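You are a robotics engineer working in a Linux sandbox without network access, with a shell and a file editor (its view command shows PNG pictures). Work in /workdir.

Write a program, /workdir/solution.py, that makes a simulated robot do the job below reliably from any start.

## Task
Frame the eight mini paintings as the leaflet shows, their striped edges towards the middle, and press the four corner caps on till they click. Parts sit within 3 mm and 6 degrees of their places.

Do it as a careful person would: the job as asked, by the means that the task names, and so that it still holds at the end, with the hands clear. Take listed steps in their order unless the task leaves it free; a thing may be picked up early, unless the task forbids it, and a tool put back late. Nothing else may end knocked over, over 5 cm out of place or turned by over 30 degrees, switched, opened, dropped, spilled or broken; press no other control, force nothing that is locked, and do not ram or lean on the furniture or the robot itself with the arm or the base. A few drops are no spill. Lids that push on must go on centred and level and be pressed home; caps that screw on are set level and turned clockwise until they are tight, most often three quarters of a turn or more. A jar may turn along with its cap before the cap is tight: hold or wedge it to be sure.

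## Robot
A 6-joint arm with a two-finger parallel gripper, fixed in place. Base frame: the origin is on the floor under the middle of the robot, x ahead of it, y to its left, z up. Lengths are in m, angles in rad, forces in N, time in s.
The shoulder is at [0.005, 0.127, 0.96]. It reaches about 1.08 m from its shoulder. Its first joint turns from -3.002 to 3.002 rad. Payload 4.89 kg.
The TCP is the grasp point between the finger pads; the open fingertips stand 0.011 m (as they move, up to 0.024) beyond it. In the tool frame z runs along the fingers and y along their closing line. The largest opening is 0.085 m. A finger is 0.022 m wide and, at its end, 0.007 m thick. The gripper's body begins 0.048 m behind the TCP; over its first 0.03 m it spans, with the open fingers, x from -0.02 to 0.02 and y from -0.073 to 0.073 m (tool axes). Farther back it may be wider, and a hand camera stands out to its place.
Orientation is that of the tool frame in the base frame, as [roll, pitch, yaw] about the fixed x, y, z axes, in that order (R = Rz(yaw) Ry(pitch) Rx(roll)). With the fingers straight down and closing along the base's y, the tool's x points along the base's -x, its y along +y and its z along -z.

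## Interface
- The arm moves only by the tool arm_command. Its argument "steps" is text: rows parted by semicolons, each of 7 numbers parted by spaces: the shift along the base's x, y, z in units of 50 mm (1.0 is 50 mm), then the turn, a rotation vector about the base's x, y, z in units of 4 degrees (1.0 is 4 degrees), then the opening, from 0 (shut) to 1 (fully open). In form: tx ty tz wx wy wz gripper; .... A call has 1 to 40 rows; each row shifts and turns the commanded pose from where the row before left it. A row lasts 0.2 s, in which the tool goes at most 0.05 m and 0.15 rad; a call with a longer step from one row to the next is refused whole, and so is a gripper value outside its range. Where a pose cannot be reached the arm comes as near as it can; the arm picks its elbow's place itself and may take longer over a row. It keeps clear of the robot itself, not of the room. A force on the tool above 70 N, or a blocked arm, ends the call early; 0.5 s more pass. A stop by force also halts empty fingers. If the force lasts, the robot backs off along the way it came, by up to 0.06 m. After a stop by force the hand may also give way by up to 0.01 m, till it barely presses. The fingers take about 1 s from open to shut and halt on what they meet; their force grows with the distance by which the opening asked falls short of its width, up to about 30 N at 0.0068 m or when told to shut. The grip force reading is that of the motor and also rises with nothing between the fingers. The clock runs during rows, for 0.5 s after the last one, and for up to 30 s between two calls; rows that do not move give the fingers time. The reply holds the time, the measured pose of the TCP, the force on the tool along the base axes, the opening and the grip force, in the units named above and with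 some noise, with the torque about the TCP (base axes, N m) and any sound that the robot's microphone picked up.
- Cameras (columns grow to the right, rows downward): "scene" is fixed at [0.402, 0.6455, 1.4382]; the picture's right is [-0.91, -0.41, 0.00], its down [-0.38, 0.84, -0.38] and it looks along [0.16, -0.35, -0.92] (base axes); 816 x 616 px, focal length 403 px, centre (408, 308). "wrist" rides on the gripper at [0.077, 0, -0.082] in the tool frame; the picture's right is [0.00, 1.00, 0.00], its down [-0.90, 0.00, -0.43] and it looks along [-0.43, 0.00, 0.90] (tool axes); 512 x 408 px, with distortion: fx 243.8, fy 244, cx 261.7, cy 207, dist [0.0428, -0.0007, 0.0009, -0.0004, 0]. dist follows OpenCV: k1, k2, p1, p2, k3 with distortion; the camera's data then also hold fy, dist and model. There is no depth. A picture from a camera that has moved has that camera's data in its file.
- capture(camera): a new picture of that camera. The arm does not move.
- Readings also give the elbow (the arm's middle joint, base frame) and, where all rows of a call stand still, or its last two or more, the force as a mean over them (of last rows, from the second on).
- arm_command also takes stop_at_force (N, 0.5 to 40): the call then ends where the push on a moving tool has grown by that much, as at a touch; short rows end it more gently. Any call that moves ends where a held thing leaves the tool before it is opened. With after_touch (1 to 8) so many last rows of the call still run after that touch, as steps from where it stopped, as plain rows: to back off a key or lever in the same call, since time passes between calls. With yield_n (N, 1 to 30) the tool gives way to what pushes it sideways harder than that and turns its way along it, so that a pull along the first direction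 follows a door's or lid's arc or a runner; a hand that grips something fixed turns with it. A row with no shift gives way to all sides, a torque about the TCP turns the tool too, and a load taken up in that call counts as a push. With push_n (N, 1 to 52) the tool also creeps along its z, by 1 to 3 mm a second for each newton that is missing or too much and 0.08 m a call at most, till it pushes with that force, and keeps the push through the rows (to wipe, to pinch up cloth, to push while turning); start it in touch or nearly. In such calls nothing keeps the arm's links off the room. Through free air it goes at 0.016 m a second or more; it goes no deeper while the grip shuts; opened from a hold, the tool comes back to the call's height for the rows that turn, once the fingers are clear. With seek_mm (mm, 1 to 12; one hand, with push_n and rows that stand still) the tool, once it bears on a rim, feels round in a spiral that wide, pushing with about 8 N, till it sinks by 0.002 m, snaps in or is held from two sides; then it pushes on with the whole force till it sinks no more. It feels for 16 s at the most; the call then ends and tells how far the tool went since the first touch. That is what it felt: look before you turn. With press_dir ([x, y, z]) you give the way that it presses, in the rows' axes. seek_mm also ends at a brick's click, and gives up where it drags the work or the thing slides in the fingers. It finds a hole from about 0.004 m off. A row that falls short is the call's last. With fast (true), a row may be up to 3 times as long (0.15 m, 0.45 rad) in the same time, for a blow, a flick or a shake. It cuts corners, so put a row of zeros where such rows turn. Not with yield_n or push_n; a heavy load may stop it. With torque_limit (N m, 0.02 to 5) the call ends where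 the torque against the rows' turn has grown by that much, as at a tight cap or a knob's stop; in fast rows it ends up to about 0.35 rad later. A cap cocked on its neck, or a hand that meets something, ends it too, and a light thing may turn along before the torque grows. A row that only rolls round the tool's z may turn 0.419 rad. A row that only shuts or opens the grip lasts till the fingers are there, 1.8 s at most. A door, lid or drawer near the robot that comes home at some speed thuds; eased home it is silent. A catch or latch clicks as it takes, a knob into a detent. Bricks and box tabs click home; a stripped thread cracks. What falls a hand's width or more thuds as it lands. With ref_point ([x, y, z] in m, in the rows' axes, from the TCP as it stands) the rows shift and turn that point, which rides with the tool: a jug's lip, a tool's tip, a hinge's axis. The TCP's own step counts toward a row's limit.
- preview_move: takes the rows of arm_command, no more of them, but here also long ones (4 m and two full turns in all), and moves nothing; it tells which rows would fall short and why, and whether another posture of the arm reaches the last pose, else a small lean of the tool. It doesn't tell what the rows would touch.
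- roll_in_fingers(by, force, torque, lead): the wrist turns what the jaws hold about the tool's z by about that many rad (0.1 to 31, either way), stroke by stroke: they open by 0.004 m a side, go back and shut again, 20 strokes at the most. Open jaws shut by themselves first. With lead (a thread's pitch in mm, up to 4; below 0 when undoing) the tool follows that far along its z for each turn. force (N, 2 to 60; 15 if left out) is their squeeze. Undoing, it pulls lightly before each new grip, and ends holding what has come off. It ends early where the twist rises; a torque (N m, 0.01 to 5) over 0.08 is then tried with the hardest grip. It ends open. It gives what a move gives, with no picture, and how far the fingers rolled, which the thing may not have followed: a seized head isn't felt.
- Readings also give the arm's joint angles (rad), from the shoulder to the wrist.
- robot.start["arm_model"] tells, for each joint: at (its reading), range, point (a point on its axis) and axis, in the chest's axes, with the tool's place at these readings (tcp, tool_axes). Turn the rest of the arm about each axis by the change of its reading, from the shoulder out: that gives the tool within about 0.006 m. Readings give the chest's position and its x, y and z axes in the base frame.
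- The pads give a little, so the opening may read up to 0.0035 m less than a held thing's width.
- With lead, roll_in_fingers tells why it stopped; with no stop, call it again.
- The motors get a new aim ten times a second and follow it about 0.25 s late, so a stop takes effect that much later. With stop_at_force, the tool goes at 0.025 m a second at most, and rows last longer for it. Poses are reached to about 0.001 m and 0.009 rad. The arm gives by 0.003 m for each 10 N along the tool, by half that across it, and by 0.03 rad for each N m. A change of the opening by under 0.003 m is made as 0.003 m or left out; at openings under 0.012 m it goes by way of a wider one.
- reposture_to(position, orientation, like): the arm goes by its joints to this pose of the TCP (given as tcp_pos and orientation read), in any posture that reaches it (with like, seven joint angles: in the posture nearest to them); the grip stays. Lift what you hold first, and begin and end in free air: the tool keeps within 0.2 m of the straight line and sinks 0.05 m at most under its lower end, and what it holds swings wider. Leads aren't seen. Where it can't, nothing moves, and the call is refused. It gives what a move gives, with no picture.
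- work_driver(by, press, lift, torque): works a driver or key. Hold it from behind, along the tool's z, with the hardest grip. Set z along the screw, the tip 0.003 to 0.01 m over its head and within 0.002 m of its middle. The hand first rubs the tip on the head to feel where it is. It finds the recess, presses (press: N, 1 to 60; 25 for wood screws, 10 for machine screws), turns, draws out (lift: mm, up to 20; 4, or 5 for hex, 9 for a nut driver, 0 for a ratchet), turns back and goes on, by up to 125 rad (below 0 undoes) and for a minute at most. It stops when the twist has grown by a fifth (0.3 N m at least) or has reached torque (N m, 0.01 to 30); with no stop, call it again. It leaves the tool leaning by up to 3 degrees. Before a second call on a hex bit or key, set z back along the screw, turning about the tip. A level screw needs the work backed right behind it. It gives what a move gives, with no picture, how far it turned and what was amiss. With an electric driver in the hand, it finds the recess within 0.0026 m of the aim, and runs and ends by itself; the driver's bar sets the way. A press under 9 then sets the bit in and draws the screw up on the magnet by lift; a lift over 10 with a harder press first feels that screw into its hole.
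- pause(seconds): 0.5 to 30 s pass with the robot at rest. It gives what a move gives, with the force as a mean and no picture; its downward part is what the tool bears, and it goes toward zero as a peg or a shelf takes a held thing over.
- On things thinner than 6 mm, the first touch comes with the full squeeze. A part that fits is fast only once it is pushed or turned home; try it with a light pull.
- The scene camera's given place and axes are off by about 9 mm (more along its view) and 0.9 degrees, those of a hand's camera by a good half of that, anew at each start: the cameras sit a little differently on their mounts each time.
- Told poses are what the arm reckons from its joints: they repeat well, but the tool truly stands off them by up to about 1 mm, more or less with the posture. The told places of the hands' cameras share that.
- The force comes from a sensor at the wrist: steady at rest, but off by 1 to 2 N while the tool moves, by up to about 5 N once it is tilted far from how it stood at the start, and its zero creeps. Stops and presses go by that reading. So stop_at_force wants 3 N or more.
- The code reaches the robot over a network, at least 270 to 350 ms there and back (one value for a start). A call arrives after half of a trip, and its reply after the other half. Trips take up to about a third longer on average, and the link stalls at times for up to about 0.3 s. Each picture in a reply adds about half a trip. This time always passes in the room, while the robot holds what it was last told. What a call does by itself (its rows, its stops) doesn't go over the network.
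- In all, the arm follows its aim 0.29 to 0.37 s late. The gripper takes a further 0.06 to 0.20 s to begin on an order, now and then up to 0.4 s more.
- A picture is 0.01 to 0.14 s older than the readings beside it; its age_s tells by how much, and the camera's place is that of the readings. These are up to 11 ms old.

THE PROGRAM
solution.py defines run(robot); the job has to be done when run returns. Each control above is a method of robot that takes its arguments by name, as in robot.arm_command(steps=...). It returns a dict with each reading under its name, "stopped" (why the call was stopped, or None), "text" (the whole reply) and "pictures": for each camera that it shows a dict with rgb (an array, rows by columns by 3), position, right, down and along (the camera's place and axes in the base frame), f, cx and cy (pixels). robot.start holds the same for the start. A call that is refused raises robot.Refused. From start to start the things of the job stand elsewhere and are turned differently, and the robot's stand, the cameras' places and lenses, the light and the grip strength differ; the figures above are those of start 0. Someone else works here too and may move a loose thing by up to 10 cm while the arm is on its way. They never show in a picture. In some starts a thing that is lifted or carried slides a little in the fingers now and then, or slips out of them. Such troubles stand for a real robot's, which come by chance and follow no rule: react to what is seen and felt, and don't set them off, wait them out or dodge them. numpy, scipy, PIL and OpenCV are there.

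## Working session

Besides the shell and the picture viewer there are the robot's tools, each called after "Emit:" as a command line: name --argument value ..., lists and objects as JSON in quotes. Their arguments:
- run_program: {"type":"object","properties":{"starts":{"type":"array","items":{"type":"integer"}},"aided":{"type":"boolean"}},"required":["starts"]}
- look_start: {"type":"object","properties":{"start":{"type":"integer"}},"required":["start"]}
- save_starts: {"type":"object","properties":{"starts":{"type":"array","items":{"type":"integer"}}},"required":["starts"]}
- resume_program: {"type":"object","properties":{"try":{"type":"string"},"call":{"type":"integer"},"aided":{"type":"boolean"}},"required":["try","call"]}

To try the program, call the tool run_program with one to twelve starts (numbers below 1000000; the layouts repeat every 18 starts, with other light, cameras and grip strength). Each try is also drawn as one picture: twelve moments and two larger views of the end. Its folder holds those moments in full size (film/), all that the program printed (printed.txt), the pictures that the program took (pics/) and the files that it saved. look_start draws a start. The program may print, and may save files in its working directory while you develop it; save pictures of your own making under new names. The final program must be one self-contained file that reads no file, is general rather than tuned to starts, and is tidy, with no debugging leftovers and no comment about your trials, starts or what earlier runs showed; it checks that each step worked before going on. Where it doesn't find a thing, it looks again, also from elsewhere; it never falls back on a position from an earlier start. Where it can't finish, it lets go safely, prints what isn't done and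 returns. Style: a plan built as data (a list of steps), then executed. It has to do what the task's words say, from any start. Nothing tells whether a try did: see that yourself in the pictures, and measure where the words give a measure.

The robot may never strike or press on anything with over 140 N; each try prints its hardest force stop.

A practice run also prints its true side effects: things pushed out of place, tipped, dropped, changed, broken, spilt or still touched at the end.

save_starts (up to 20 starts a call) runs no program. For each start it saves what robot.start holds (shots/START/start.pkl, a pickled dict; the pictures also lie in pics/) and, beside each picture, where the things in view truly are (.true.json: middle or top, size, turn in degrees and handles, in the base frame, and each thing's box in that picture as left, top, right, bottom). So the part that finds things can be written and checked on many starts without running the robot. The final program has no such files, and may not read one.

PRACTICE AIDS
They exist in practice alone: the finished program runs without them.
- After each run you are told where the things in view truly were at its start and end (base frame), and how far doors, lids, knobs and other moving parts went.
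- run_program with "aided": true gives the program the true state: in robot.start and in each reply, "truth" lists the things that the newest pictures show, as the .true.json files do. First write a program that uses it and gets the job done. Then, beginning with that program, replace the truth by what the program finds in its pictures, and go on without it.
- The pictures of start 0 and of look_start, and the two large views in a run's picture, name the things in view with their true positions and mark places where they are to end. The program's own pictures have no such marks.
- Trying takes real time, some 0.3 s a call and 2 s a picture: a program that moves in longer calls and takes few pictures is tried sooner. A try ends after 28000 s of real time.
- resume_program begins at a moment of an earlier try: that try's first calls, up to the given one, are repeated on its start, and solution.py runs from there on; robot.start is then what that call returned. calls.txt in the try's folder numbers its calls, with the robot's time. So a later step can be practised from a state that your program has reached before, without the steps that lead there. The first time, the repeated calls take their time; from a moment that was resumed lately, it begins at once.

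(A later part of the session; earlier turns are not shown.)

```bash
cd /workdir && cp solution.py tmp/final_v5.py && rm -rf tmp/src_v5 && cp -r src tmp/src_v5 && sed -n 1,420p solution.py
```

```text
"""Frames eight mini paintings: paintings on the pads, rails on the pegs, caps pressed on.

Poses are 4 x 4 matrices in the base frame. Lengths are in metres, angles in degrees.
"""
from contextlib import suppress
from dataclasses import dataclass, field
from functools import cached_property, reduce
from itertools import product

import cv2
import numpy as np
from numpy.linalg import inv, norm
from scipy.spatial.transform import Rotation

MM = 0.001
UP = np.array([0.0, 0.0, 1.0])


class Trouble(Exception):
    """A step did not work out; the message says why, and a lost part was last at the given pose."""

    def __init__(self, message, lost_at=None):
        super().__init__(message)
        self.lost_at = lost_at


class Blocked(Trouble):
    """Something kept the fingers from closing round a part."""


class Missing(Exception):
    """A thing was not found, even after looking again from elsewhere."""


# ---------------------------------------------------------------- geometry

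def pose(axes=np.eye(3), place=(0, 0, 0)):
    matrix = np.eye(4)
    matrix[:3, :3], matrix[:3, 3] = axes, place
    return matrix


def shift(x=0.0, y=0.0, z=0.0):
    return pose(place=(x, y, z))


def nudge(step):
    """The pose for a shift and a rotation vector (rad), six numbers in all."""
    return pose(cv2.Rodrigues(np.array(step[3:6], float))[0], step[:3])


def as_step(matrix):
    return np.r_[matrix[:3, 3], Rotation.from_matrix(matrix[:3, :3]).as_rotvec()]


def turn(axis, degrees):
    step = np.zeros(6)
    step[3 + "xyz".index(axis)] = np.radians(degrees)
    return nudge(step)


def apply(matrix, points):
    """The points moved by a pose, or by each of a stack of poses."""
    places = matrix[:3, 3] if matrix.ndim == 2 else matrix[:, None, :3, 3]
    return np.asarray(points) @ matrix[..., :3, :3].swapaxes(-1, -2) + places


def unit(vector):
    return vector / np.maximum(norm(vector, axis=-1, keepdims=True), 1e-12)


def heading(vector):
    return np.degrees(np.arctan2(vector[1], vector[0]))


def wrap(degrees, period=360):
    return (degrees + period / 2) % period - period / 2


def level(place, yaw):
    return shift(*place) @ turn("z", yaw)


def box(xs, ys, zs):
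    """Corners of a box whose limits are given in millimetres."""
    return np.array(list(product(xs, ys, zs)), float) * MM


def rings(profile, count=16):
    """Corners of a round body from (radius, height) pairs in millimetres."""
    angles = np.arange(count) * 2 * np.pi / count
    return np.array([(r * np.cos(a), r * np.sin(a), z) for r, z in profile for a in angles]) * MM


# ---------------------------------------------------------------- the robot's shape and reach

WIDEST = 0.085
DOWN = turn("y", 180)
FIRST_AXIS = np.array([0.06, 0.0, 0.96])
HAND_LENGTH, WRIST_LENGTH, WRIST_OFFSET = 0.242, 0.100, 0.134
SHORTEST_STRETCH, LONGEST_STRETCH, WIDEST_ROLL = 0.17, 0.806, 170


def tip_depth(opening):
    """How far the fingertips stand beyond the TCP."""
    return np.interp(opening, np.linspace(0, WIDEST, 6), [24.0, 24.2, 23.2, 20.6, 16.9, 10.8]) * MM


def hand_outline(opening):
    """Convex solids, in the tool frame, that cover what the wrist camera sees of the hand."""
    half, tip = opening / 2 / MM, tip_depth(opening) / MM
    knuckle = box((-17, 17), (half + 3, half + 24), (tip - 64, tip - 50))
    finger = [box((-11, 11), (half, half + 7.5), (tip - 38, tip)),
              np.vstack([box((-8, 8), (half + 4, half + 14), (tip - 5,)),
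                         box((-13, 13), (half + 1, half + 21), (tip - 52, tip - 40))]),
              np.vstack([knuckle, box((-18, 18), (14, 66), (-90, -72))])]
    return finger + [s * [1, -1, 1] for s in finger] + [box((-30, 32), (-38, 38), (-85, -64))]


def finger_probes(opening):
    """Points on the ends and the backs of the fingers, in the tool frame."""
    half, tip = opening / 2 / MM, tip_depth(opening) / MM
    finger = np.vstack([box((-11, 0, 11), (half + 1, half + 7), (tip,)),
                        box((-8, 0, 8), (half + 14,), (tip - 6,)),
                        box((0,), (half + 18,), (tip - 24, tip - 38))])
    return np.vstack([finger, finger * [1, -1, 1]])


BODY_PROBES = np.vstack([box((-20, 20), (-73, -40, 40, 73), (-48, -78)),
                         box((60, 96), (-22, 0, 22), (-73, -100)),
                         rings([(45, -95), (50, -140), (55, -190), (60, -242)], 8)])


def wrist_axes(place, along):
    """The axes of the fourth and fifth joint for a tool at this place that points this way."""
    outer = place - HAND_LENGTH * along - FIRST_AXIS
    bearing = np.arctan2(outer[1], outer[0]) - np.arcsin(min(WRIST_OFFSET / np.hypot(*outer[:2]), 1))
    sin, cos = np.sin(bearing), np.cos(bearing)
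    fifth = np.array([-along[2] * cos, -along[2] * sin, along[0] * cos + along[1] * sin])
    return np.array([-sin, cos, 0.0]), fifth / norm(fifth)


def roll_of(tool):
    """The angle of the last joint."""
    fifth = wrist_axes(tool[:3, 3], tool[:3, 2])[1]
    return np.degrees(np.arctan2(fifth @ tool[:3, 1], -fifth @ tool[:3, 0]))


def tool_at(place, along, roll):
    fifth = wrist_axes(place, along)[1]
    return pose(np.column_stack([-fifth, np.cross(fifth, along), along]), place) @ turn("z", roll)


def pressing_pose(place):
    """The tool upright, with its shut fingertips on a place."""
    return tool_at(place + tip_depth(0) * UP, -UP, 0)


def wrist_joints(tool):
    """The middles of the wrist's joints, from the hand towards the elbow."""
    fourth, fifth = wrist_axes(tool[:3, 3], tool[:3, 2])
    return tool[:3, 3] - np.cumsum([HAND_LENGTH * tool[:3, 2], WRIST_LENGTH * fifth, WRIST_OFFSET * fourth], 0)


def reachable(tool):
    stretch = norm(wrist_joints(tool)[2] - FIRST_AXIS)
    return SHORTEST_STRETCH < stretch < LONGEST_STRETCH and abs(roll_of(tool)) < WIDEST_ROLL


def body_probes(tool):
    """Points on the gripper's body, the camera and the underside of the wrist."""
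    return np.vstack([apply(tool, BODY_PROBES), wrist_joints(tool) - 0.08 * UP])


def between(start, end, share):
    """A pose on a way on which the last joint turns evenly and the arm is never overstretched."""
    blend = start + share * (end - start)
    tool = tool_at(blend[:3, 3], unit(blend[:3, 2]), roll_of(start) + share * (roll_of(end) - roll_of(start)))
    arm = wrist_joints(tool)[2] - FIRST_AXIS
    excess = norm(arm) - np.clip(norm(arm), SHORTEST_STRETCH, LONGEST_STRETCH + 0.004)
    return shift(*-excess * unit(arm * [1, 1, 0])) @ tool


# ---------------------------------------------------------------- pictures

# Hue from, hue to, saturation from, saturation to; after balancing on the black board.
COLOURS = {
    "blue": (212, 240, 0.3, 1), "teal": (165, 195, 0.25, 1), "green": (90, 130, 0.25, 1),
    "yellow": (46, 68, 0.45, 1), "purple": (258, 290, 0.2, 1), "pink": (295, 343, 0.09, 1),
    "red": (347, 369, 0.35, 1), "orange": (24, 40, 0.5, 1), "navy": (205, 250, 0.16, 1),
    "rail": (12, 30, 0.2, 0.6), "copper": (10, 29, 0.45, 1), "wood": (30, 48, 0.22, 0.5),
    "grey": (0, 360, 0, 0.17),
}
PAINTS = ("blue", "teal", "green", "yellow", "purple", "pink", "red", "orange")
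PART_COLOURS = PAINTS + ("navy", "rail", "copper")


@dataclass
class Eye:
    """What is known of a camera beyond its own data."""
    fix: np.ndarray = field(default_factory=lambda: np.eye(4))
    mount: np.ndarray = None
    zoom: float = 1.0
    balance: np.ndarray = field(default_factory=lambda: np.ones(3, np.float32))


@dataclass
class Gaze:
    """How to look at a place: from how far, and at what angles from the tool's z the camera has it."""
    distance: float
    ahead: float = 12
    aside: float = 0
    yaw: float = 0
    bank: float = 0


def sample(image, pixels, mode=cv2.INTER_LINEAR):
    grid = np.clip(pixels, -9, 9999).astype(np.float32).reshape(-1, pixels.shape[-2], 2)
    values = cv2.remap(image, grid, None, mode, borderMode=cv2.BORDER_REPLICATE)
    return values.reshape(pixels.shape[:-1] + image.shape[2:])


class View:
    """One picture with its camera."""

    def __init__(self, picture, eye, opening=None):
        axes = np.column_stack([picture["right"], picture["down"], picture["along"]])
        self.told = pose(Rotation.from_matrix(axes).as_matrix(), picture["position"])
        self.eye, self.opening, self.masks = eye, opening, {}
        self.rgb = cv2.GaussianBlur(np.asarray(picture["rgb"], np.float32), (0, 0), 0.7)
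        self.shape = self.rgb.shape[:2]
        self.focal = np.array([picture["f"], picture.get("fy", picture["f"])])
        self.centre = np.array([picture["cx"], picture["cy"]]) - 0.5
        self.lens = np.array(picture.get("dist", np.zeros(5)), float)

    @property
    def camera(self):
        return self.told @ self.eye.fix

    @property
    def tool(self):
        return self.told @ inv(self.eye.mount)

    def distort(self, flat):
        k1, k2, p1, p2, k3 = self.lens
        x, y = flat[..., 0], flat[..., 1]
        r = np.minimum(x * x + y * y, 6.0)
        gain = 1 + r * (k1 + r * (k2 + r * k3))
        return np.stack([x * gain + 2 * p1 * x * y + p2 * (r + 2 * x * x),
                         y * gain + 2 * p2 * x * y + p1 * (r + 2 * y * y)], -1)

    def flatten(self, points):
        camera = self.camera
        local = (np.asarray(points) - camera[:3, 3]) @ camera[:3, :3]
        return local[..., :2] / np.maximum(local[..., 2:], 0.01)

    def project(self, points):
        return self.distort(self.flatten(points)) * self.focal * self.eye.zoom + self.centre

    def rays(self, pixels):
        goal = (np.asarray(pixels, float) - self.centre) / (self.focal * self.eye.zoom)
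        flat = goal.copy()
        for _ in range(8):
            flat += goal - self.distort(flat)
        return np.concatenate([flat, np.ones_like(flat[..., :1])], -1) @ self.camera[:3, :3].T

    def ground(self, pixels, height):
        """Where the pixels' rays meet a level plane."""
        rays, origin = self.rays(pixels), self.camera[:3, 3]
        return origin + rays * (height - origin[2]) / np.minimum(rays[..., 2:], -0.05)

    def cover(self, solids, grow=0):
        """Mask of the pixels that these convex solids cover."""
        mask = np.zeros(self.shape, np.uint8)
        for corners in solids:
            pixels = np.round(np.clip(self.project(corners), -4000, 4000) * 16).astype(np.int32)
            cv2.fillConvexPoly(mask, cv2.convexHull(pixels), 1, shift=4)
        if grow:
            kernel = np.ones((2 * abs(grow) + 1,) * 2, np.uint8)
            mask = (cv2.dilate if grow > 0 else cv2.erode)(mask, kernel)
        return mask

    def open_area(self, margin):
        """Mask of the pixels that the hand does not hide."""
        mask = np.zeros(self.shape, np.uint8)
        mask[5:-3, 3:-3] = 1
        if self.opening is not None:
            tool = self.tool
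            mask[self.cover([apply(tool, s) for s in hand_outline(self.opening)], margin) > 0] = 0
        return mask

    @cached_property
    def clear(self):
        return self.open_area(2)

    @property
    def hsv(self):
        balanced = np.minimum(self.rgb * self.eye.balance, 252 * self.eye.balance.min())
        return cv2.cvtColor(balanced / 255, cv2.COLOR_RGB2HSV)

    @cached_property
    def redness(self):
        return self.rgb @ (self.eye.balance * np.float32([1, -1.15, 0]))

    def shows(self, *colours):
        """An image that is 1 where the picture has one of these colours and 0 elsewhere."""
        if colours not in self.masks:
            hue, saturation, _ = cv2.split(self.hsv)
            mask = np.zeros(self.shape, bool)
            for first, last, palest, richest in (COLOURS[name] for name in colours):
                mask |= ((hue - first) % 360 <= last - first) & (saturation >= palest) & (saturation <= richest)
            self.masks[colours] = mask * self.clear
        return cv2.GaussianBlur(self.masks[colours].astype(np.float32), (0, 0), 0.8)

    def read(self, image, points):
        return sample(image, self.project(points))

    def sees(self, points):
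        return sample(self.clear, self.project(points), cv2.INTER_NEAREST) > 0


# ---------------------------------------------------------------- fitting outlines

@dataclass
class Edges:
    """Points on a model's edges, their normals in a picture and where the picture has them."""
    view: View
    points: np.ndarray
    normals: np.ndarray
    found: np.ndarray = None
    sought: int = 0

    def only(self, keep):
        return Edges(self.view, self.points[keep], self.normals[keep])

    def misses(self, at):
        return ((self.view.project(apply(at, self.points)) - self.found) * self.normals).sum(1)


def along_lines(view, at, starts, ends, spacing):
    """Edge points on model lines; the normals point to the left of each line in the picture."""
    a, b = view.project(apply(at, starts)), view.project(apply(at, ends))
    lengths = np.minimum(norm(b - a, axis=1), 800) + 1e-9
    total = np.cumsum(lengths)
    marks = np.arange(min(spacing, total[-1]) / 2, total[-1], spacing)
    line = np.searchsorted(total, marks)
    ways = (ends - starts)[line]
    points = ends[line] - ways * ((total[line] - marks) / lengths[line])[:, None]
    tangents = unit(view.project(apply(at, points + ways * 1e-3)) - view.project(apply(at, points)))
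    return Edges(view, points, tangents[:, ::-1] * [1, -1])


def outline(view, at, solids, spacing=3.0):
    """Edge points on the outline of convex solids that together make one thing."""
    hulls = []
    for corners in solids:
        pixels = (view.flatten(apply(at, corners)) * view.focal).astype(np.float32)
        order = cv2.convexHull(pixels, returnPoints=False)[:, 0]
        hulls.append((corners[order], pixels[order]))
    pieces = []
    for corners, own in hulls:
        edges = along_lines(view, at, corners, np.roll(corners, -1, 0), spacing)
        beside = view.flatten(apply(at, edges.points)) * view.focal + edges.normals / 2
        keep = np.ones(len(beside), bool)
        for _, other in hulls:
            if other is not own:
                side = (np.roll(other, -1, 0) - other)[:, ::-1] * [1, -1]
                keep &= (((beside[:, None] - other) * side).sum(2) > 0).any(1)
        pieces.append(edges.only(keep))
    return joined(pieces)


def box_edges(view, at, corners, spacing=3.0):
    """Edge points on every edge of a box that faces the camera."""
    eye = apply(inv(at), view.camera[:3, 3])
    facing = (eye - corners) * (corners - corners.mean(0)) > 0
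    pairs = np.array([(k, k + bit) for axis, bit in enumerate((4, 2, 1)) for k in range(8)
                      if not k & bit and np.delete(facing[k], axis).any()])
    return along_lines(view, at, corners[pairs[:, 0]], corners[pairs[:, 1]], spacing)


def joined(pieces):
    return Edges(pieces[0].view, np.vstack([e.points for e in pieces]),
                 np.vstack([e.normals for e in pieces]))


def within(edges, at, mask):
    if not len(edges.points):
        return edges
    return edges.only(sample(mask, edges.view.project(apply(at, edges.points)), cv2.INTER_NEAREST) > 0)


def search(edges, at, image, reach, least):
    """Finds each edge along its normal: a fall in a grey image, any change in a colour one."""
    if not len(edges.points):
        return Edges(edges.view, edges.points, edges.normals, np.zeros((0, 2)))
    pixels = edges.view.project(apply(at, edges.points))
    offsets = np.arange(-reach - 1, reach + 1.01, 0.5)
    lines = pixels[:, None] + offsets[:, None] * edges.normals[:, None]
    aside = edges.normals[:, None, ::-1] * [1, -1]
    profile = sum(sample(image, lines + k * aside, cv2.INTER_CUBIC) for k in (-1, 0, 1)) / 3
    fall = profile[:, :-2] - profile[:, 2:]
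    fall = norm(fall, axis=2) if fall.ndim == 3 else fall
    before, here, after = fall[:, :-2], fall[:, 1:-1], fall[:, 2:]
    offsets = offsets[2:-2]
    merit = here * ((here >= before) & (here >= after) & (here > least))
    best = np.argmax(merit * np.exp(-0.5 * (offsets / reach) ** 2), 1)
    pick = np.arange(len(best)), best
    bend = np.minimum(before[pick] - 2 * here[pick] + after[pick], -1e-9)
    offset = offsets[best] + 0.25 * (before[pick] - after[pick]) / bend
    found, keep = pixels + offset[:, None] * edges.normals, merit[pick] > 0
    return Edges(edges.view, edges.points[keep], edges.normals[keep], found[keep], len(keep))


def agreement(seen, at):
    """About the share of the edge points sought that the pictures have within a pixel."""
    return sum(np.exp(-0.5 * edges.misses(at) ** 2).sum() for edges in seen) / max(sum(e.sought for e in seen), 12)


def minimise(misses, start, spread, scale, rounds=3):
```

Emit:
run_program --starts '[86,87,88,89,90,91]'

```text
start 86: the program ran to its end; ended at 1144 s after 571 calls; force stops 0; side effects: none; picture: runs/043_start86/film.png
truly, at the start (base frame, m): backing board middle [0.53, 0.315, 0.772], turned -90.0 degrees; mini painting middle [0.435, 0.07, 0.757], turned -75.0 degrees; mini painting middle [0.534, 0.732, 0.756], turned 21.0 degrees; mini painting middle [0.574, 0.539, 0.757], turned 135.0 degrees; mini painting middle [0.489, -0.026, 0.757], turned -62.0 degrees; mini painting middle [0.525, -0.108, 0.754], turned -87.0 degrees; mini painting middle [0.422, 0.606, 0.757], turned -145.0 degrees; mini painting middle [0.579, 0.085, 0.757], turned -12.0 degrees; mini painting middle [0.547, 0.633, 0.757], turned 86.0 degrees; long frame rail middle [0.667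, 0.315, 0.759], turned -90.0 degrees; short frame rail middle [0.695, 0.709, 0.759], turned 174.0 degrees; long frame rail middle [0.719, 0.315, 0.759], turned -90.0 degrees; short frame rail middle [0.76, -0.015, 0.756], turned 83.0 degrees; corner cap middle [0.78, 0.499, 0.747], turned 72.0 degrees; corner cap middle [0.694, 0.643, 0.756], turned -68.0 degrees; corner cap middle [0.603, -0.025, 0.756], turned 10.0 degrees
truly, at the end (base frame, m): backing board middle [0.53, 0.315, 0.772], turned -90.0 degrees; mini painting middle [0.564, 0.414, 0.775], turned -90.0 degrees; mini painting middle [0.564, 0.348, 0.775], turned -90.0 degrees; mini painting middle [0.563, 0.282, 0.775], turned -90.0 degrees; mini painting middle [0.563, 0.217, 0.775], turned -90.0 degrees; mini painting middle [0.498, 0.414, 0.775], turned -90.0 degrees; mini painting middle [0.497, 0.349, 0.775], turned -90.0 degrees; mini painting middle [0.498, 0.283, 0.775], turned -89.0 degrees; mini painting middle [0.497, 0.216, 0.775], turned -90.0 degrees; long frame rail middle [0.615, 0.315, 0.777], turned -90.0 degrees; short frame rail middle [0.531, 0.465, 0.777], turned 180.0 degrees; long frame rail middle [0.446, 0.316, 0.777], turned -90.0 degrees; short frame rail middle [0.53, 0.165, 0.777], turned 180.0 degrees; corner cap middle [0.614, 0.465, 0.795], turned -101.0 degrees; corner cap middle [0.446, 0.465, 0.795], turned -69.0 degrees; corner cap middle [0.446, 0.165, 0.795], turned 24.0 degrees
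The paintings are framed and all four caps have clicked.

start 87: the program ran to its end; ended at 1174 s after 592 calls; force stops 0; side effects: none; picture: runs/043_start87/film.png
truly, at the start (base frame, m): backing board middle [0.509, 0.208, 0.772], turned 96.0 degrees; mini painting middle [0.64, -0.016, 0.757], turned -47.0 degrees; mini painting middle [0.544, 0.581, 0.757], turned -163.0 degrees; mini painting middle [0.412, 0.472, 0.755], turned -24.0 degrees; mini painting middle [0.554, -0.088, 0.757], turned -134.0 degrees; mini painting middle [0.434, -0.211, 0.753], turned -89.0 degrees; mini painting middle [0.424, 0.638, 0.754], turned 99.0 degrees; mini painting middle [0.603, -0.197, 0.757], turned -32.0 degrees; mini painting middle [0.555, 0.46, 0.757], turned 0.0 degrees; long frame rail middle [0.667, 0.215, 0.759], turned -90.0 degrees; short frame rail middle [0.705, 0.55, 0.759], turned -2.0 degrees; long frame rail middle [0.719, 0.215, 0.759], turned -90.0 degrees; short frame rail middle [0.71, -0.08, 0.759], turned -90.0 degrees; corner cap middle [0.605, 0.494, 0.756], turned -109.0 degrees; corner cap middle [0.629, 0.41, 0.756], turned 149.0 degrees; corner cap middle [0.405, -0.134, 0.748], turned -111.0 degrees
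truly, at the end (base frame, m): backing board middle [0.509, 0.208, 0.772], turned 96.0 degrees; mini painting middle [0.531, 0.31, 0.775], turned -84.0 degrees; mini painting middle [0.538, 0.244, 0.775], turned -84.0 degrees; mini painting middle [0.546, 0.179, 0.775], turned -84.0 degrees; mini painting middle [0.553, 0.113, 0.775], turned -84.0 degrees; mini painting middle [0.465, 0.303, 0.775], turned -84.0 degrees; mini painting middle [0.473, 0.237, 0.775], turned -83.0 degrees; mini painting middle [0.48, 0.172, 0.775], turned -84.0 degrees; mini painting middle [0.487, 0.106, 0.775], turned -84.0 degrees; long frame rail middle [0.593, 0.217, 0.777], turned -84.0 degrees; short frame rail middle [0.494, 0.358, 0.777], turned 6.0 degrees; long frame rail middle [0.425, 0.199, 0.777], turned -84.0 degrees; short frame rail middle [0.525, 0.059, 0.777], turned 6.0 degrees; corner cap middle [0.41, 0.348, 0.795], turned -103.0 degrees; corner cap middle [0.577, 0.366, 0.795], turned 140.0 degrees; corner cap middle [0.442, 0.05, 0.795], turned 154.0 degrees
The paintings are framed and all four caps have clicked.

start 88: the program ran to its end; ended at 1107 s after 557 calls; force stops 0; side effects: none; picture: runs/043_start88/film.png
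truly, at the start (base frame, m): backing board middle [0.58, 0.265, 0.772], turned -90.0 degrees; mini painting middle [0.505, 0.049, 0.757], turned 120.0 degrees; mini painting middle [0.575, 0.682, 0.756], turned 39.0 degrees; mini painting middle [0.52, 0.537, 0.757], turned -27.0 degrees; mini painting middle [0.64, -0.152, 0.755], turned 13.0 degrees; mini painting middle [0.546, -0.101, 0.757], turned 45.0 degrees; mini painting middle [0.67, 0.623, 0.757], turned -46.0 degrees; mini painting middle [0.456, -0.051, 0.754], turned 175.0 degrees; mini painting middle [0.677, 0.501, 0.757], turned -2.0 degrees; long frame rail middle [0.717, 0.265, 0.759], turned -90.0 degrees; short frame rail middle [0.76, 0.56, 0.759], turned -90.0 degrees; long frame rail middle [0.769, 0.265, 0.759], turned -90.0 degrees; short frame rail middle [0.791, -0.069, 0.759], turned 21.0 degrees; corner cap middle [0.461, 0.612, 0.747], turned -38.0 degrees; corner cap middle [0.508, 0.597, 0.756], turned -108.0 degrees; corner cap middle [0.669, -0.003, 0.756], turned -40.0 degrees
truly, at the end (base frame, m): backing board middle [0.581, 0.265, 0.772], turned -90.0 degrees; mini painting middle [0.614, 0.364, 0.775], turned -90.0 degrees; mini painting middle [0.614, 0.299, 0.775], turned -90.0 degrees; mini painting middle [0.613, 0.233, 0.775], turned -91.0 degrees; mini painting middle [0.614, 0.167, 0.775], turned -90.0 degrees; mini painting middle [0.548, 0.364, 0.775], turned -90.0 degrees; mini painting middle [0.548, 0.299, 0.775], turned -90.0 degrees; mini painting middle [0.548, 0.232, 0.775], turned -90.0 degrees; mini painting middle [0.547, 0.166, 0.775], turned -90.0 degrees; long frame rail middle [0.665, 0.265, 0.777], turned -90.0 degrees; short frame rail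 middle [0.581, 0.416, 0.777], turned 180.0 degrees; long frame rail middle [0.496, 0.265, 0.777], turned -90.0 degrees; short frame rail middle [0.58, 0.115, 0.777], turned 0.0 degrees; corner cap middle [0.497, 0.416, 0.795], turned -7.0 degrees; corner cap middle [0.665, 0.415, 0.795], turned -124.0 degrees; corner cap middle [0.664, 0.115, 0.795], turned -26.0 degrees
Trying the blue painting again: it slipped out of the fingers.
Trying the teal painting again: it is no longer where it was.
The paintings are framed and all four caps have clicked.

start 89: the program ran to its end; ended at 1095 s after 583 calls; force stops 0; side effects: none; picture: runs/043_start89/film.png
truly, at the start (base frame, m): backing board middle [0.535, 0.269, 0.772], turned -89.0 degrees; mini painting middle [0.568, 0.057, 0.757], turned 66.0 degrees; mini painting middle [0.621, 0.652, 0.757], turned -176.0 degrees; mini painting middle [0.438, 0.524, 0.757], turned -179.0 degrees; mini painting middle [0.561, -0.044, 0.757], turned 180.0 degrees; mini painting middle [0.416, -0.037, 0.754], turned 90.0 degrees; mini painting middle [0.44, 0.646, 0.757], turned -61.0 degrees; mini painting middle [0.492, -0.109, 0.757], turned -96.0 degrees; mini painting middle [0.631, 0.507, 0.757], turned -114.0 degrees; long frame rail middle [0.672, 0.271, 0.759], turned -89.0 degrees; short frame rail middle [0.709, 0.567, 0.759], turned -89.0 degrees; long frame rail middle [0.724, 0.272, 0.759], turned -89.0 degrees; short frame rail middle [0.668, -0.067, 0.759], turned -64.0 degrees; corner cap middle [0.407, 0.571, 0.748], turned 91.0 degrees; corner cap middle [0.669, 0.571, 0.756], turned -41.0 degrees; corner cap middle [0.409, 0.133, 0.748], turned -92.0 degrees
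truly, at the end (base frame, m): backing board middle [0.535, 0.269, 0.772], turned -89.0 degrees; mini painting middle [0.566, 0.369, 0.775], turned -89.0 degrees; mini painting middle [0.568, 0.302, 0.775], turned -89.0 degrees; mini painting middle [0.569, 0.236, 0.775], turned -89.0 degrees; mini painting middle [0.57, 0.171, 0.775], turned -89.0 degrees; mini painting middle [0.5, 0.367, 0.775], turned -89.0 degrees; mini painting middle [0.501, 0.301, 0.775], turned -89.0 degrees; mini painting middle [0.503, 0.236, 0.775], turned -90.0 degrees; mini painting middle [0.504, 0.169, 0.775], turned -89.0 degrees; long frame rail middle [0.62, 0.27, 0.777], turned -89.0 degrees; short frame rail middle [0.532, 0.419, 0.777], turned -179.0 degrees; long frame rail middle [0.451, 0.267, 0.777], turned -89.0 degrees; short frame rail middle [0.538, 0.119, 0.777], turned 1.0 degrees; corner cap middle [0.448, 0.417, 0.795], turned 11.0 degrees; corner cap middle [0.616, 0.42, 0.795], turned -40.0 degrees; corner cap middle [0.454, 0.117, 0.795], turned -155.0 degrees
The paintings are framed and all four caps have clicked.

start 90: the program ran to its end; ended at 1088 s after 539 calls; force stops 0; side effects: none; picture: runs/043_start90/film.png
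truly, at the start (base frame, m): backing board middle [0.531, 0.354, 0.772], turned -91.0 degrees; mini painting middle [0.629, 0.084, 0.757], turned -23.0 degrees; mini painting middle [0.564, 0.688, 0.757], turned 89.0 degrees; mini painting middle [0.479, 0.577, 0.757], turned 134.0 degrees; mini painting middle [0.567, -0.005, 0.757], turned 4.0 degrees; mini painting middle [0.49, 0.066, 0.757], turned 177.0 degrees; mini painting middle [0.756, 0.718, 0.757], turned 146.0 degrees; mini painting middle [0.408, 0.111, 0.756], turned 116.0 degrees; mini painting middle [0.654, 0.773, 0.754], turned 4.0 degrees; long frame rail middle [0.668, 0.351, 0.759], turned -91.0 degrees; short frame rail middle [0.7, 0.626, 0.759], turned 168.0 degrees; long frame rail middle [0.72, 0.35, 0.759], turned -91.0 degrees; short frame rail middle [0.704, 0.055, 0.759], turned -91.0 degrees; corner cap middle [0.647, 0.562, 0.756], turned -51.0 degrees; corner cap middle [0.551, 0.611, 0.756], turned 141.0 degrees; corner cap middle [0.63, -0.051, 0.756], turned 137.0 degrees
truly, at the end (base frame, m): backing board middle [0.531, 0.354, 0.772], turned -91.0 degrees; mini painting middle [0.567, 0.453, 0.775], turned -91.0 degrees; mini painting middle [0.565, 0.387, 0.775], turned -91.0 degrees; mini painting middle [0.563, 0.321, 0.775], turned -92.0 degrees; mini painting middle [0.562, 0.255, 0.775], turned -92.0 degrees; mini painting middle [0.501, 0.455, 0.775], turned -91.0 degrees; mini painting middle [0.499, 0.388, 0.775], turned -91.0 degrees; mini painting middle [0.498, 0.322, 0.775], turned -91.0 degrees; mini painting middle [0.496, 0.256, 0.775], turned -91.0 degrees; long frame rail middle [0.616, 0.352, 0.777], turned -91.0 degrees; short frame rail middle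 [0.535, 0.505, 0.777], turned 179.0 degrees; long frame rail middle [0.448, 0.356, 0.777], turned -91.0 degrees; short frame rail middle [0.528, 0.204, 0.777], turned -1.0 degrees; corner cap middle [0.619, 0.502, 0.795], turned -52.0 degrees; corner cap middle [0.451, 0.506, 0.795], turned 140.0 degrees; corner cap middle [0.444, 0.206, 0.795], turned 166.0 degrees
The paintings are framed and all four caps have clicked.

start 91: the program ran to its end; ended at 1070 s after 546 calls; force stops 0; side effects: none; picture: runs/043_start91/film.png
truly, at the start (base frame, m): backing board middle [0.63, 0.165, 0.772], turned -90.0 degrees; mini painting middle [0.563, -0.067, 0.757], turned -76.0 degrees; mini painting middle [0.648, 0.566, 0.757], turned 145.0 degrees; mini painting middle [0.514, 0.38, 0.756], turned 42.0 degrees; mini painting middle [0.669, -0.248, 0.756], turned -66.0 degrees; mini painting middle [0.638, -0.066, 0.757], turned -178.0 degrees; mini painting middle [0.545, 0.532, 0.757], turned -105.0 degrees; mini painting middle [0.515, -0.217, 0.756], turned 31.0 degrees; mini painting middle [0.606, 0.421, 0.757], turned 67.0 degrees; long frame rail middle [0.767, 0.165, 0.759], turned -90.0 degrees; short frame rail middle [0.81, 0.46, 0.759], turned -90.0 degrees; long frame rail middle [0.819, 0.165, 0.759], turned -90.0 degrees; short frame rail middle [0.87, -0.238, 0.753], turned -123.0 degrees; corner cap middle [0.692, 0.449, 0.756], turned 123.0 degrees; corner cap middle [0.757, 0.418, 0.756], turned -90.0 degrees; corner cap middle [0.786, -0.026, 0.756], turned 49.0 degrees
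truly, at the end (base frame, m): backing board middle [0.63, 0.165, 0.772], turned -90.0 degrees; mini painting middle [0.664, 0.264, 0.775], turned -90.0 degrees; mini painting middle [0.664, 0.198, 0.775], turned -90.0 degrees; mini painting middle [0.663, 0.133, 0.775], turned -90.0 degrees; mini painting middle [0.664, 0.066, 0.775], turned -90.0 degrees; mini painting middle [0.598, 0.264, 0.775], turned -91.0 degrees; mini painting middle [0.598, 0.198, 0.775], turned -90.0 degrees; mini painting middle [0.598, 0.132, 0.775], turned -91.0 degrees; mini painting middle [0.597, 0.067, 0.775], turned -90.0 degrees; long frame rail middle [0.714, 0.165, 0.777], turned -90.0 degrees; short frame rail middle [0.63, 0.316, 0.777], turned 180.0 degrees; long frame rail middle [0.546, 0.165, 0.777], turned -90.0 degrees; short frame rail middle [0.631, 0.015, 0.777], turned 0.0 degrees; corner cap middle [0.547, 0.315, 0.795], turned 108.0 degrees; corner cap middle [0.715, 0.315, 0.795], turned -90.0 degrees; corner cap middle [0.714, 0.015, 0.795], turned 49.0 degrees
The paintings are framed and all four caps have clicked.
```

View /workdir/runs/043_start88/film.png

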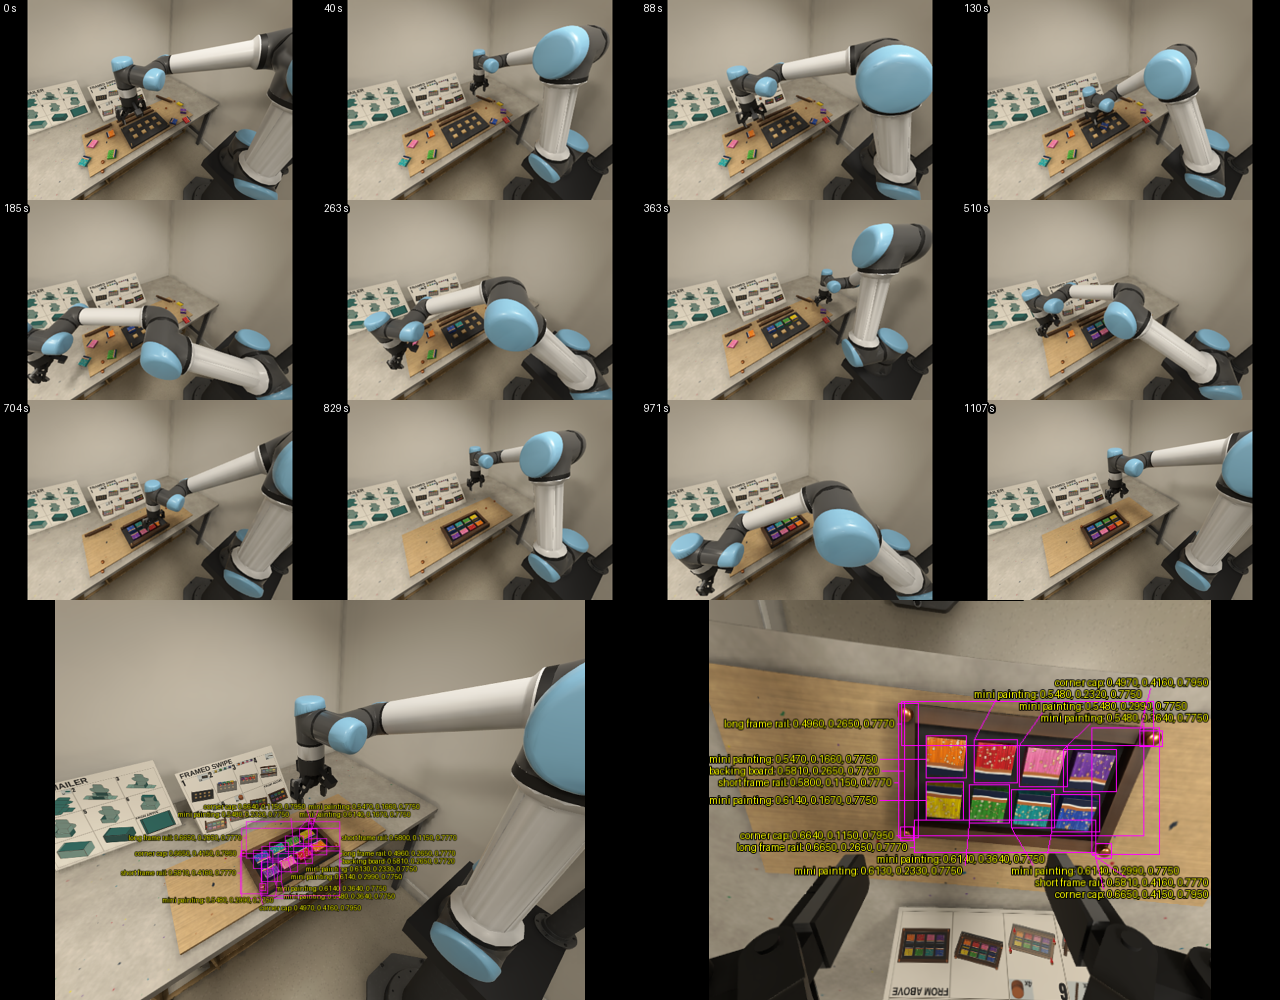

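Emit:
run_program --starts '[92,93,94,95,96,97]'

```text
start 92: the program ran to its end; ended at 1123 s after 565 calls; force stops 0; side effects: none; picture: runs/044_start92/film.png
truly, at the start (base frame, m): backing board middle [0.522, 0.197, 0.772], turned 91.0 degrees; mini painting middle [0.414, -0.036, 0.754], turned 118.0 degrees; mini painting middle [0.682, 0.382, 0.757], turned 168.0 degrees; mini painting middle [0.508, 0.406, 0.757], turned -114.0 degrees; mini painting middle [0.527, -0.237, 0.757], turned -81.0 degrees; mini painting middle [0.511, -0.112, 0.757], turned -167.0 degrees; mini painting middle [0.438, 0.525, 0.757], turned -149.0 degrees; mini painting middle [0.436, -0.214, 0.757], turned 1.0 degrees; mini painting middle [0.6, 0.475, 0.757], turned -31.0 degrees; long frame rail middle [0.674, 0.172, 0.759], turned -90.0 degrees; short frame rail middle [0.712, 0.549, 0.759], turned 8.0 degrees; long frame rail middle [0.726, 0.172, 0.759], turned -90.0 degrees; short frame rail middle [0.66, -0.25, 0.758], turned -56.0 degrees; corner cap middle [0.535, 0.476, 0.756], turned -66.0 degrees; corner cap middle [0.538, 0.567, 0.756], turned -42.0 degrees; corner cap middle [0.592, -0.015, 0.756], turned 42.0 degrees
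truly, at the end (base frame, m): backing board middle [0.522, 0.197, 0.772], turned 91.0 degrees; mini painting middle [0.553, 0.296, 0.775], turned -89.0 degrees; mini painting middle [0.554, 0.23, 0.775], turned -89.0 degrees; mini painting middle [0.555, 0.164, 0.775], turned -89.0 degrees; mini painting middle [0.556, 0.099, 0.775], turned -89.0 degrees; mini painting middle [0.487, 0.296, 0.775], turned -89.0 degrees; mini painting middle [0.488, 0.229, 0.775], turned -89.0 degrees; mini painting middle [0.489, 0.164, 0.775], turned -89.0 degrees; mini painting middle [0.49, 0.098, 0.775], turned -88.0 degrees; long frame rail middle [0.606, 0.199, 0.777], turned -89.0 degrees; short frame rail middle [0.52, 0.348, 0.777], turned 1.0 degrees; long frame rail middle [0.438, 0.197, 0.777], turned -89.0 degrees; short frame rail middle [0.523, 0.047, 0.777], turned 1.0 degrees; corner cap middle [0.604, 0.349, 0.795], turned -81.0 degrees; corner cap middle [0.436, 0.346, 0.795], turned -56.0 degrees; corner cap middle [0.44, 0.046, 0.795], turned 80.0 degrees
The paintings are framed and all four caps have clicked.

start 93: the program ran to its end; ended at 1157 s after 580 calls; force stops 0; side effects: none; picture: runs/044_start93/film.png
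truly, at the start (base frame, m): backing board middle [0.53, 0.315, 0.772], turned -90.0 degrees; mini painting middle [0.631, 0.098, 0.757], turned 165.0 degrees; mini painting middle [0.635, 0.622, 0.757], turned 92.0 degrees; mini painting middle [0.443, 0.541, 0.757], turned -64.0 degrees; mini painting middle [0.611, -0.102, 0.755], turned -5.0 degrees; mini painting middle [0.445, 0.04, 0.757], turned -152.0 degrees; mini painting middle [0.425, 0.664, 0.757], turned -55.0 degrees; mini painting middle [0.481, -0.071, 0.757], turned -103.0 degrees; mini painting middle [0.511, 0.721, 0.757], turned -160.0 degrees; long frame rail middle [0.667, 0.315, 0.759], turned -90.0 degrees; short frame rail middle [0.705, 0.637, 0.759], turned 84.0 degrees; long frame rail middle [0.719, 0.315, 0.759], turned -90.0 degrees; short frame rail middle [0.761, -0.047, 0.757], turned -64.0 degrees; corner cap middle [0.651, 0.724, 0.756], turned 118.0 degrees; corner cap middle [0.59, 0.718, 0.756], turned 131.0 degrees; corner cap middle [0.548, 0.0, 0.756], turned -101.0 degrees
truly, at the end (base frame, m): backing board middle [0.554, 0.334, 0.772], turned -91.0 degrees; mini painting middle [0.588, 0.433, 0.775], turned -89.0 degrees; mini painting middle [0.587, 0.368, 0.775], turned -91.0 degrees; mini painting middle [0.587, 0.301, 0.775], turned -92.0 degrees; mini painting middle [0.586, 0.235, 0.775], turned -93.0 degrees; mini painting middle [0.522, 0.434, 0.775], turned -91.0 degrees; mini painting middle [0.521, 0.368, 0.775], turned -90.0 degrees; mini painting middle [0.521, 0.302, 0.775], turned -91.0 degrees; mini painting middle [0.52, 0.236, 0.775], turned -91.0 degrees; long frame rail middle [0.638, 0.333, 0.777], turned -91.0 degrees; short frame rail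 middle [0.556, 0.485, 0.777], turned -1.0 degrees; long frame rail middle [0.47, 0.336, 0.777], turned -91.0 degrees; short frame rail middle [0.552, 0.184, 0.777], turned -1.0 degrees; corner cap middle [0.472, 0.485, 0.795], turned 117.0 degrees; corner cap middle [0.64, 0.483, 0.795], turned 114.0 degrees; corner cap middle [0.636, 0.183, 0.795], turned -86.0 degrees
Trying the red painting again: it slipped out of the fingers.
Trying the near rail again: it slipped out of the fingers.
The paintings are framed and all four caps have clicked.

start 94: the program ran to its end; ended at 1032 s after 521 calls; force stops 0; side effects: none; picture: runs/044_start94/film.png
truly, at the start (base frame, m): backing board middle [0.582, 0.208, 0.772], turned -89.0 degrees; mini painting middle [0.709, -0.17, 0.757], turned 79.0 degrees; mini painting middle [0.575, 0.507, 0.757], turned -30.0 degrees; mini painting middle [0.605, 0.623, 0.756], turned -10.0 degrees; mini painting middle [0.622, -0.15, 0.757], turned -64.0 degrees; mini painting middle [0.543, -0.042, 0.757], turned 65.0 degrees; mini painting middle [0.686, 0.604, 0.757], turned -173.0 degrees; mini painting middle [0.691, 0.006, 0.757], turned 9.0 degrees; mini painting middle [0.461, 0.519, 0.755], turned 50.0 degrees; long frame rail middle [0.719, 0.21, 0.759], turned -89.0 degrees; short frame rail middle [0.766, 0.598, 0.759], turned -97.0 degrees; long frame rail middle [0.771, 0.21, 0.759], turned -89.0 degrees; short frame rail middle [0.799, -0.11, 0.759], turned 98.0 degrees; corner cap middle [0.793, 0.473, 0.756], turned 12.0 degrees; corner cap middle [0.752, 0.45, 0.756], turned 48.0 degrees; corner cap middle [0.476, -0.082, 0.756], turned 76.0 degrees
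truly, at the end (base frame, m): backing board middle [0.583, 0.208, 0.772], turned -89.0 degrees; mini painting middle [0.616, 0.308, 0.775], turned -89.0 degrees; mini painting middle [0.616, 0.242, 0.775], turned -89.0 degrees; mini painting middle [0.617, 0.176, 0.775], turned -90.0 degrees; mini painting middle [0.617, 0.11, 0.775], turned -89.0 degrees; mini painting middle [0.549, 0.307, 0.775], turned -91.0 degrees; mini painting middle [0.55, 0.241, 0.775], turned -89.0 degrees; mini painting middle [0.55, 0.175, 0.775], turned -89.0 degrees; mini painting middle [0.551, 0.11, 0.775], turned -90.0 degrees; long frame rail middle [0.668, 0.209, 0.777], turned -89.0 degrees; short frame rail middle [0.582, 0.359, 0.777], turned -180.0 degrees; long frame rail middle [0.499, 0.207, 0.777], turned -90.0 degrees; short frame rail middle [0.585, 0.058, 0.777], turned -179.0 degrees; corner cap middle [0.498, 0.358, 0.795], turned 12.0 degrees; corner cap middle [0.666, 0.359, 0.795], turned 34.0 degrees; corner cap middle [0.669, 0.059, 0.795], turned 92.0 degrees
The paintings are framed and all four caps have clicked.

start 95: the program ran to its end; ended at 1144 s after 578 calls; force stops 0; side effects: none; picture: runs/044_start95/film.png
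truly, at the start (base frame, m): backing board middle [0.48, 0.165, 0.772], turned -90.0 degrees; mini painting middle [0.443, -0.254, 0.755], turned -44.0 degrees; mini painting middle [0.579, 0.471, 0.757], turned 177.0 degrees; mini painting middle [0.38, 0.414, 0.757], turned 26.0 degrees; mini painting middle [0.393, -0.07, 0.757], turned -105.0 degrees; mini painting middle [0.532, -0.211, 0.757], turned 78.0 degrees; mini painting middle [0.594, 0.539, 0.757], turned -85.0 degrees; mini painting middle [0.379, -0.163, 0.757], turned -180.0 degrees; mini painting middle [0.48, 0.425, 0.757], turned -144.0 degrees; long frame rail middle [0.617, 0.165, 0.759], turned -90.0 degrees; short frame rail middle [0.66, 0.46, 0.759], turned -90.0 degrees; long frame rail middle [0.671, 0.144, 0.759], turned -90.0 degrees; short frame rail middle [0.677, -0.17, 0.759], turned 75.0 degrees; corner cap middle [0.538, 0.605, 0.747], turned 87.0 degrees; corner cap middle [0.356, 0.522, 0.747], turned -17.0 degrees; corner cap middle [0.608, -0.242, 0.756], turned 129.0 degrees
truly, at the end (base frame, m): backing board middle [0.481, 0.165, 0.772], turned -90.0 degrees; mini painting middle [0.514, 0.265, 0.775], turned -90.0 degrees; mini painting middle [0.514, 0.198, 0.775], turned -90.0 degrees; mini painting middle [0.514, 0.133, 0.775], turned -90.0 degrees; mini painting middle [0.515, 0.067, 0.775], turned -90.0 degrees; mini painting middle [0.448, 0.265, 0.775], turned -90.0 degrees; mini painting middle [0.448, 0.199, 0.775], turned -91.0 degrees; mini painting middle [0.448, 0.133, 0.775], turned -90.0 degrees; mini painting middle [0.448, 0.067, 0.775], turned -88.0 degrees; long frame rail middle [0.565, 0.165, 0.777], turned -90.0 degrees; short frame rail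 middle [0.481, 0.316, 0.777], turned 180.0 degrees; long frame rail middle [0.397, 0.165, 0.777], turned -90.0 degrees; short frame rail middle [0.481, 0.015, 0.777], turned 180.0 degrees; corner cap middle [0.565, 0.315, 0.795], turned 101.0 degrees; corner cap middle [0.397, 0.315, 0.795], turned 13.0 degrees; corner cap middle [0.397, 0.015, 0.795], turned 142.0 degrees
The paintings are framed and all four caps have clicked.

start 96: the program ran to its end; ended at 1092 s after 551 calls; force stops 0; side effects: none; picture: runs/044_start96/film.png
truly, at the start (base frame, m): backing board middle [0.464, 0.348, 0.772], turned -80.0 degrees; mini painting middle [0.421, 0.131, 0.757], turned 0.0 degrees; mini painting middle [0.513, 0.692, 0.757], turned 104.0 degrees; mini painting middle [0.429, 0.66, 0.757], turned 23.0 degrees; mini painting middle [0.469, -0.046, 0.754], turned 20.0 degrees; mini painting middle [0.662, 0.09, 0.757], turned -70.0 degrees; mini painting middle [0.591, 0.64, 0.757], turned 22.0 degrees; mini painting middle [0.512, 0.084, 0.757], turned -117.0 degrees; mini painting middle [0.427, 0.757, 0.757], turned 122.0 degrees; long frame rail middle [0.616, 0.378, 0.759], turned -90.0 degrees; short frame rail middle [0.656, 0.673, 0.759], turned -90.0 degrees; long frame rail middle [0.668, 0.378, 0.759], turned -90.0 degrees; short frame rail middle [0.634, -0.025, 0.759], turned 13.0 degrees; corner cap middle [0.744, 0.51, 0.748], turned -75.0 degrees; corner cap middle [0.552, 0.774, 0.756], turned 29.0 degrees; corner cap middle [0.475, 0.012, 0.756], turned -162.0 degrees
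truly, at the end (base frame, m): backing board middle [0.464, 0.349, 0.772], turned -79.0 degrees; mini painting middle [0.479, 0.452, 0.775], turned -79.0 degrees; mini painting middle [0.491, 0.386, 0.775], turned -79.0 degrees; mini painting middle [0.503, 0.322, 0.775], turned -80.0 degrees; mini painting middle [0.515, 0.258, 0.775], turned -80.0 degrees; mini painting middle [0.413, 0.44, 0.775], turned -79.0 degrees; mini painting middle [0.426, 0.376, 0.775], turned -79.0 degrees; mini painting middle [0.437, 0.31, 0.775], turned -79.0 degrees; mini painting middle [0.45, 0.246, 0.775], turned -80.0 degrees; long frame rail middle [0.547, 0.363, 0.777], turned -79.0 degrees; short frame rail middle [0.437, 0.496, 0.777], turned -170.0 degrees; long frame rail middle [0.381, 0.333, 0.777], turned -79.0 degrees; short frame rail middle [0.492, 0.201, 0.777], turned 11.0 degrees; corner cap middle [0.52, 0.511, 0.795], turned 65.0 degrees; corner cap middle [0.354, 0.481, 0.795], turned 22.0 degrees; corner cap middle [0.409, 0.186, 0.795], turned -139.0 degrees
The paintings are framed and all four caps have clicked.

start 97: the program ran to its end; ended at 1010 s after 513 calls; force stops 0; side effects: none; picture: runs/044_start97/film.png
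truly, at the start (base frame, m): backing board middle [0.515, 0.264, 0.772], turned -89.0 degrees; mini painting middle [0.418, -0.021, 0.757], turned -91.0 degrees; mini painting middle [0.585, 0.678, 0.756], turned -121.0 degrees; mini painting middle [0.565, 0.588, 0.757], turned -138.0 degrees; mini painting middle [0.575, -0.157, 0.754], turned 89.0 degrees; mini painting middle [0.713, 0.023, 0.757], turned 28.0 degrees; mini painting middle [0.426, 0.627, 0.757], turned 58.0 degrees; mini painting middle [0.426, -0.151, 0.755], turned -175.0 degrees; mini painting middle [0.57, 0.481, 0.757], turned 57.0 degrees; long frame rail middle [0.652, 0.266, 0.759], turned -89.0 degrees; short frame rail middle [0.691, 0.561, 0.759], turned -89.0 degrees; long frame rail middle [0.704, 0.267, 0.759], turned -89.0 degrees; short frame rail middle [0.49, -0.074, 0.759], turned 93.0 degrees; corner cap middle [0.648, 0.629, 0.756], turned -138.0 degrees; corner cap middle [0.424, 0.452, 0.756], turned 136.0 degrees; corner cap middle [0.636, -0.027, 0.756], turned -101.0 degrees
truly, at the end (base frame, m): backing board middle [0.516, 0.264, 0.772], turned -89.0 degrees; mini painting middle [0.547, 0.363, 0.775], turned -89.0 degrees; mini painting middle [0.548, 0.297, 0.775], turned -89.0 degrees; mini painting middle [0.549, 0.231, 0.775], turned -90.0 degrees; mini painting middle [0.55, 0.165, 0.775], turned -90.0 degrees; mini painting middle [0.481, 0.363, 0.775], turned -89.0 degrees; mini painting middle [0.483, 0.297, 0.775], turned -89.0 degrees; mini painting middle [0.483, 0.231, 0.775], turned -89.0 degrees; mini painting middle [0.483, 0.165, 0.775], turned -89.0 degrees; long frame rail middle [0.6, 0.265, 0.777], turned -89.0 degrees; short frame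 rail middle [0.513, 0.414, 0.777], turned -179.0 degrees; long frame rail middle [0.431, 0.263, 0.777], turned -89.0 degrees; short frame rail middle [0.517, 0.114, 0.777], turned -179.0 degrees; corner cap middle [0.43, 0.413, 0.795], turned -153.0 degrees; corner cap middle [0.598, 0.415, 0.795], turned 92.0 degrees; corner cap middle [0.601, 0.115, 0.795], turned -85.0 degrees
The paintings are framed and all four caps have clicked.
```

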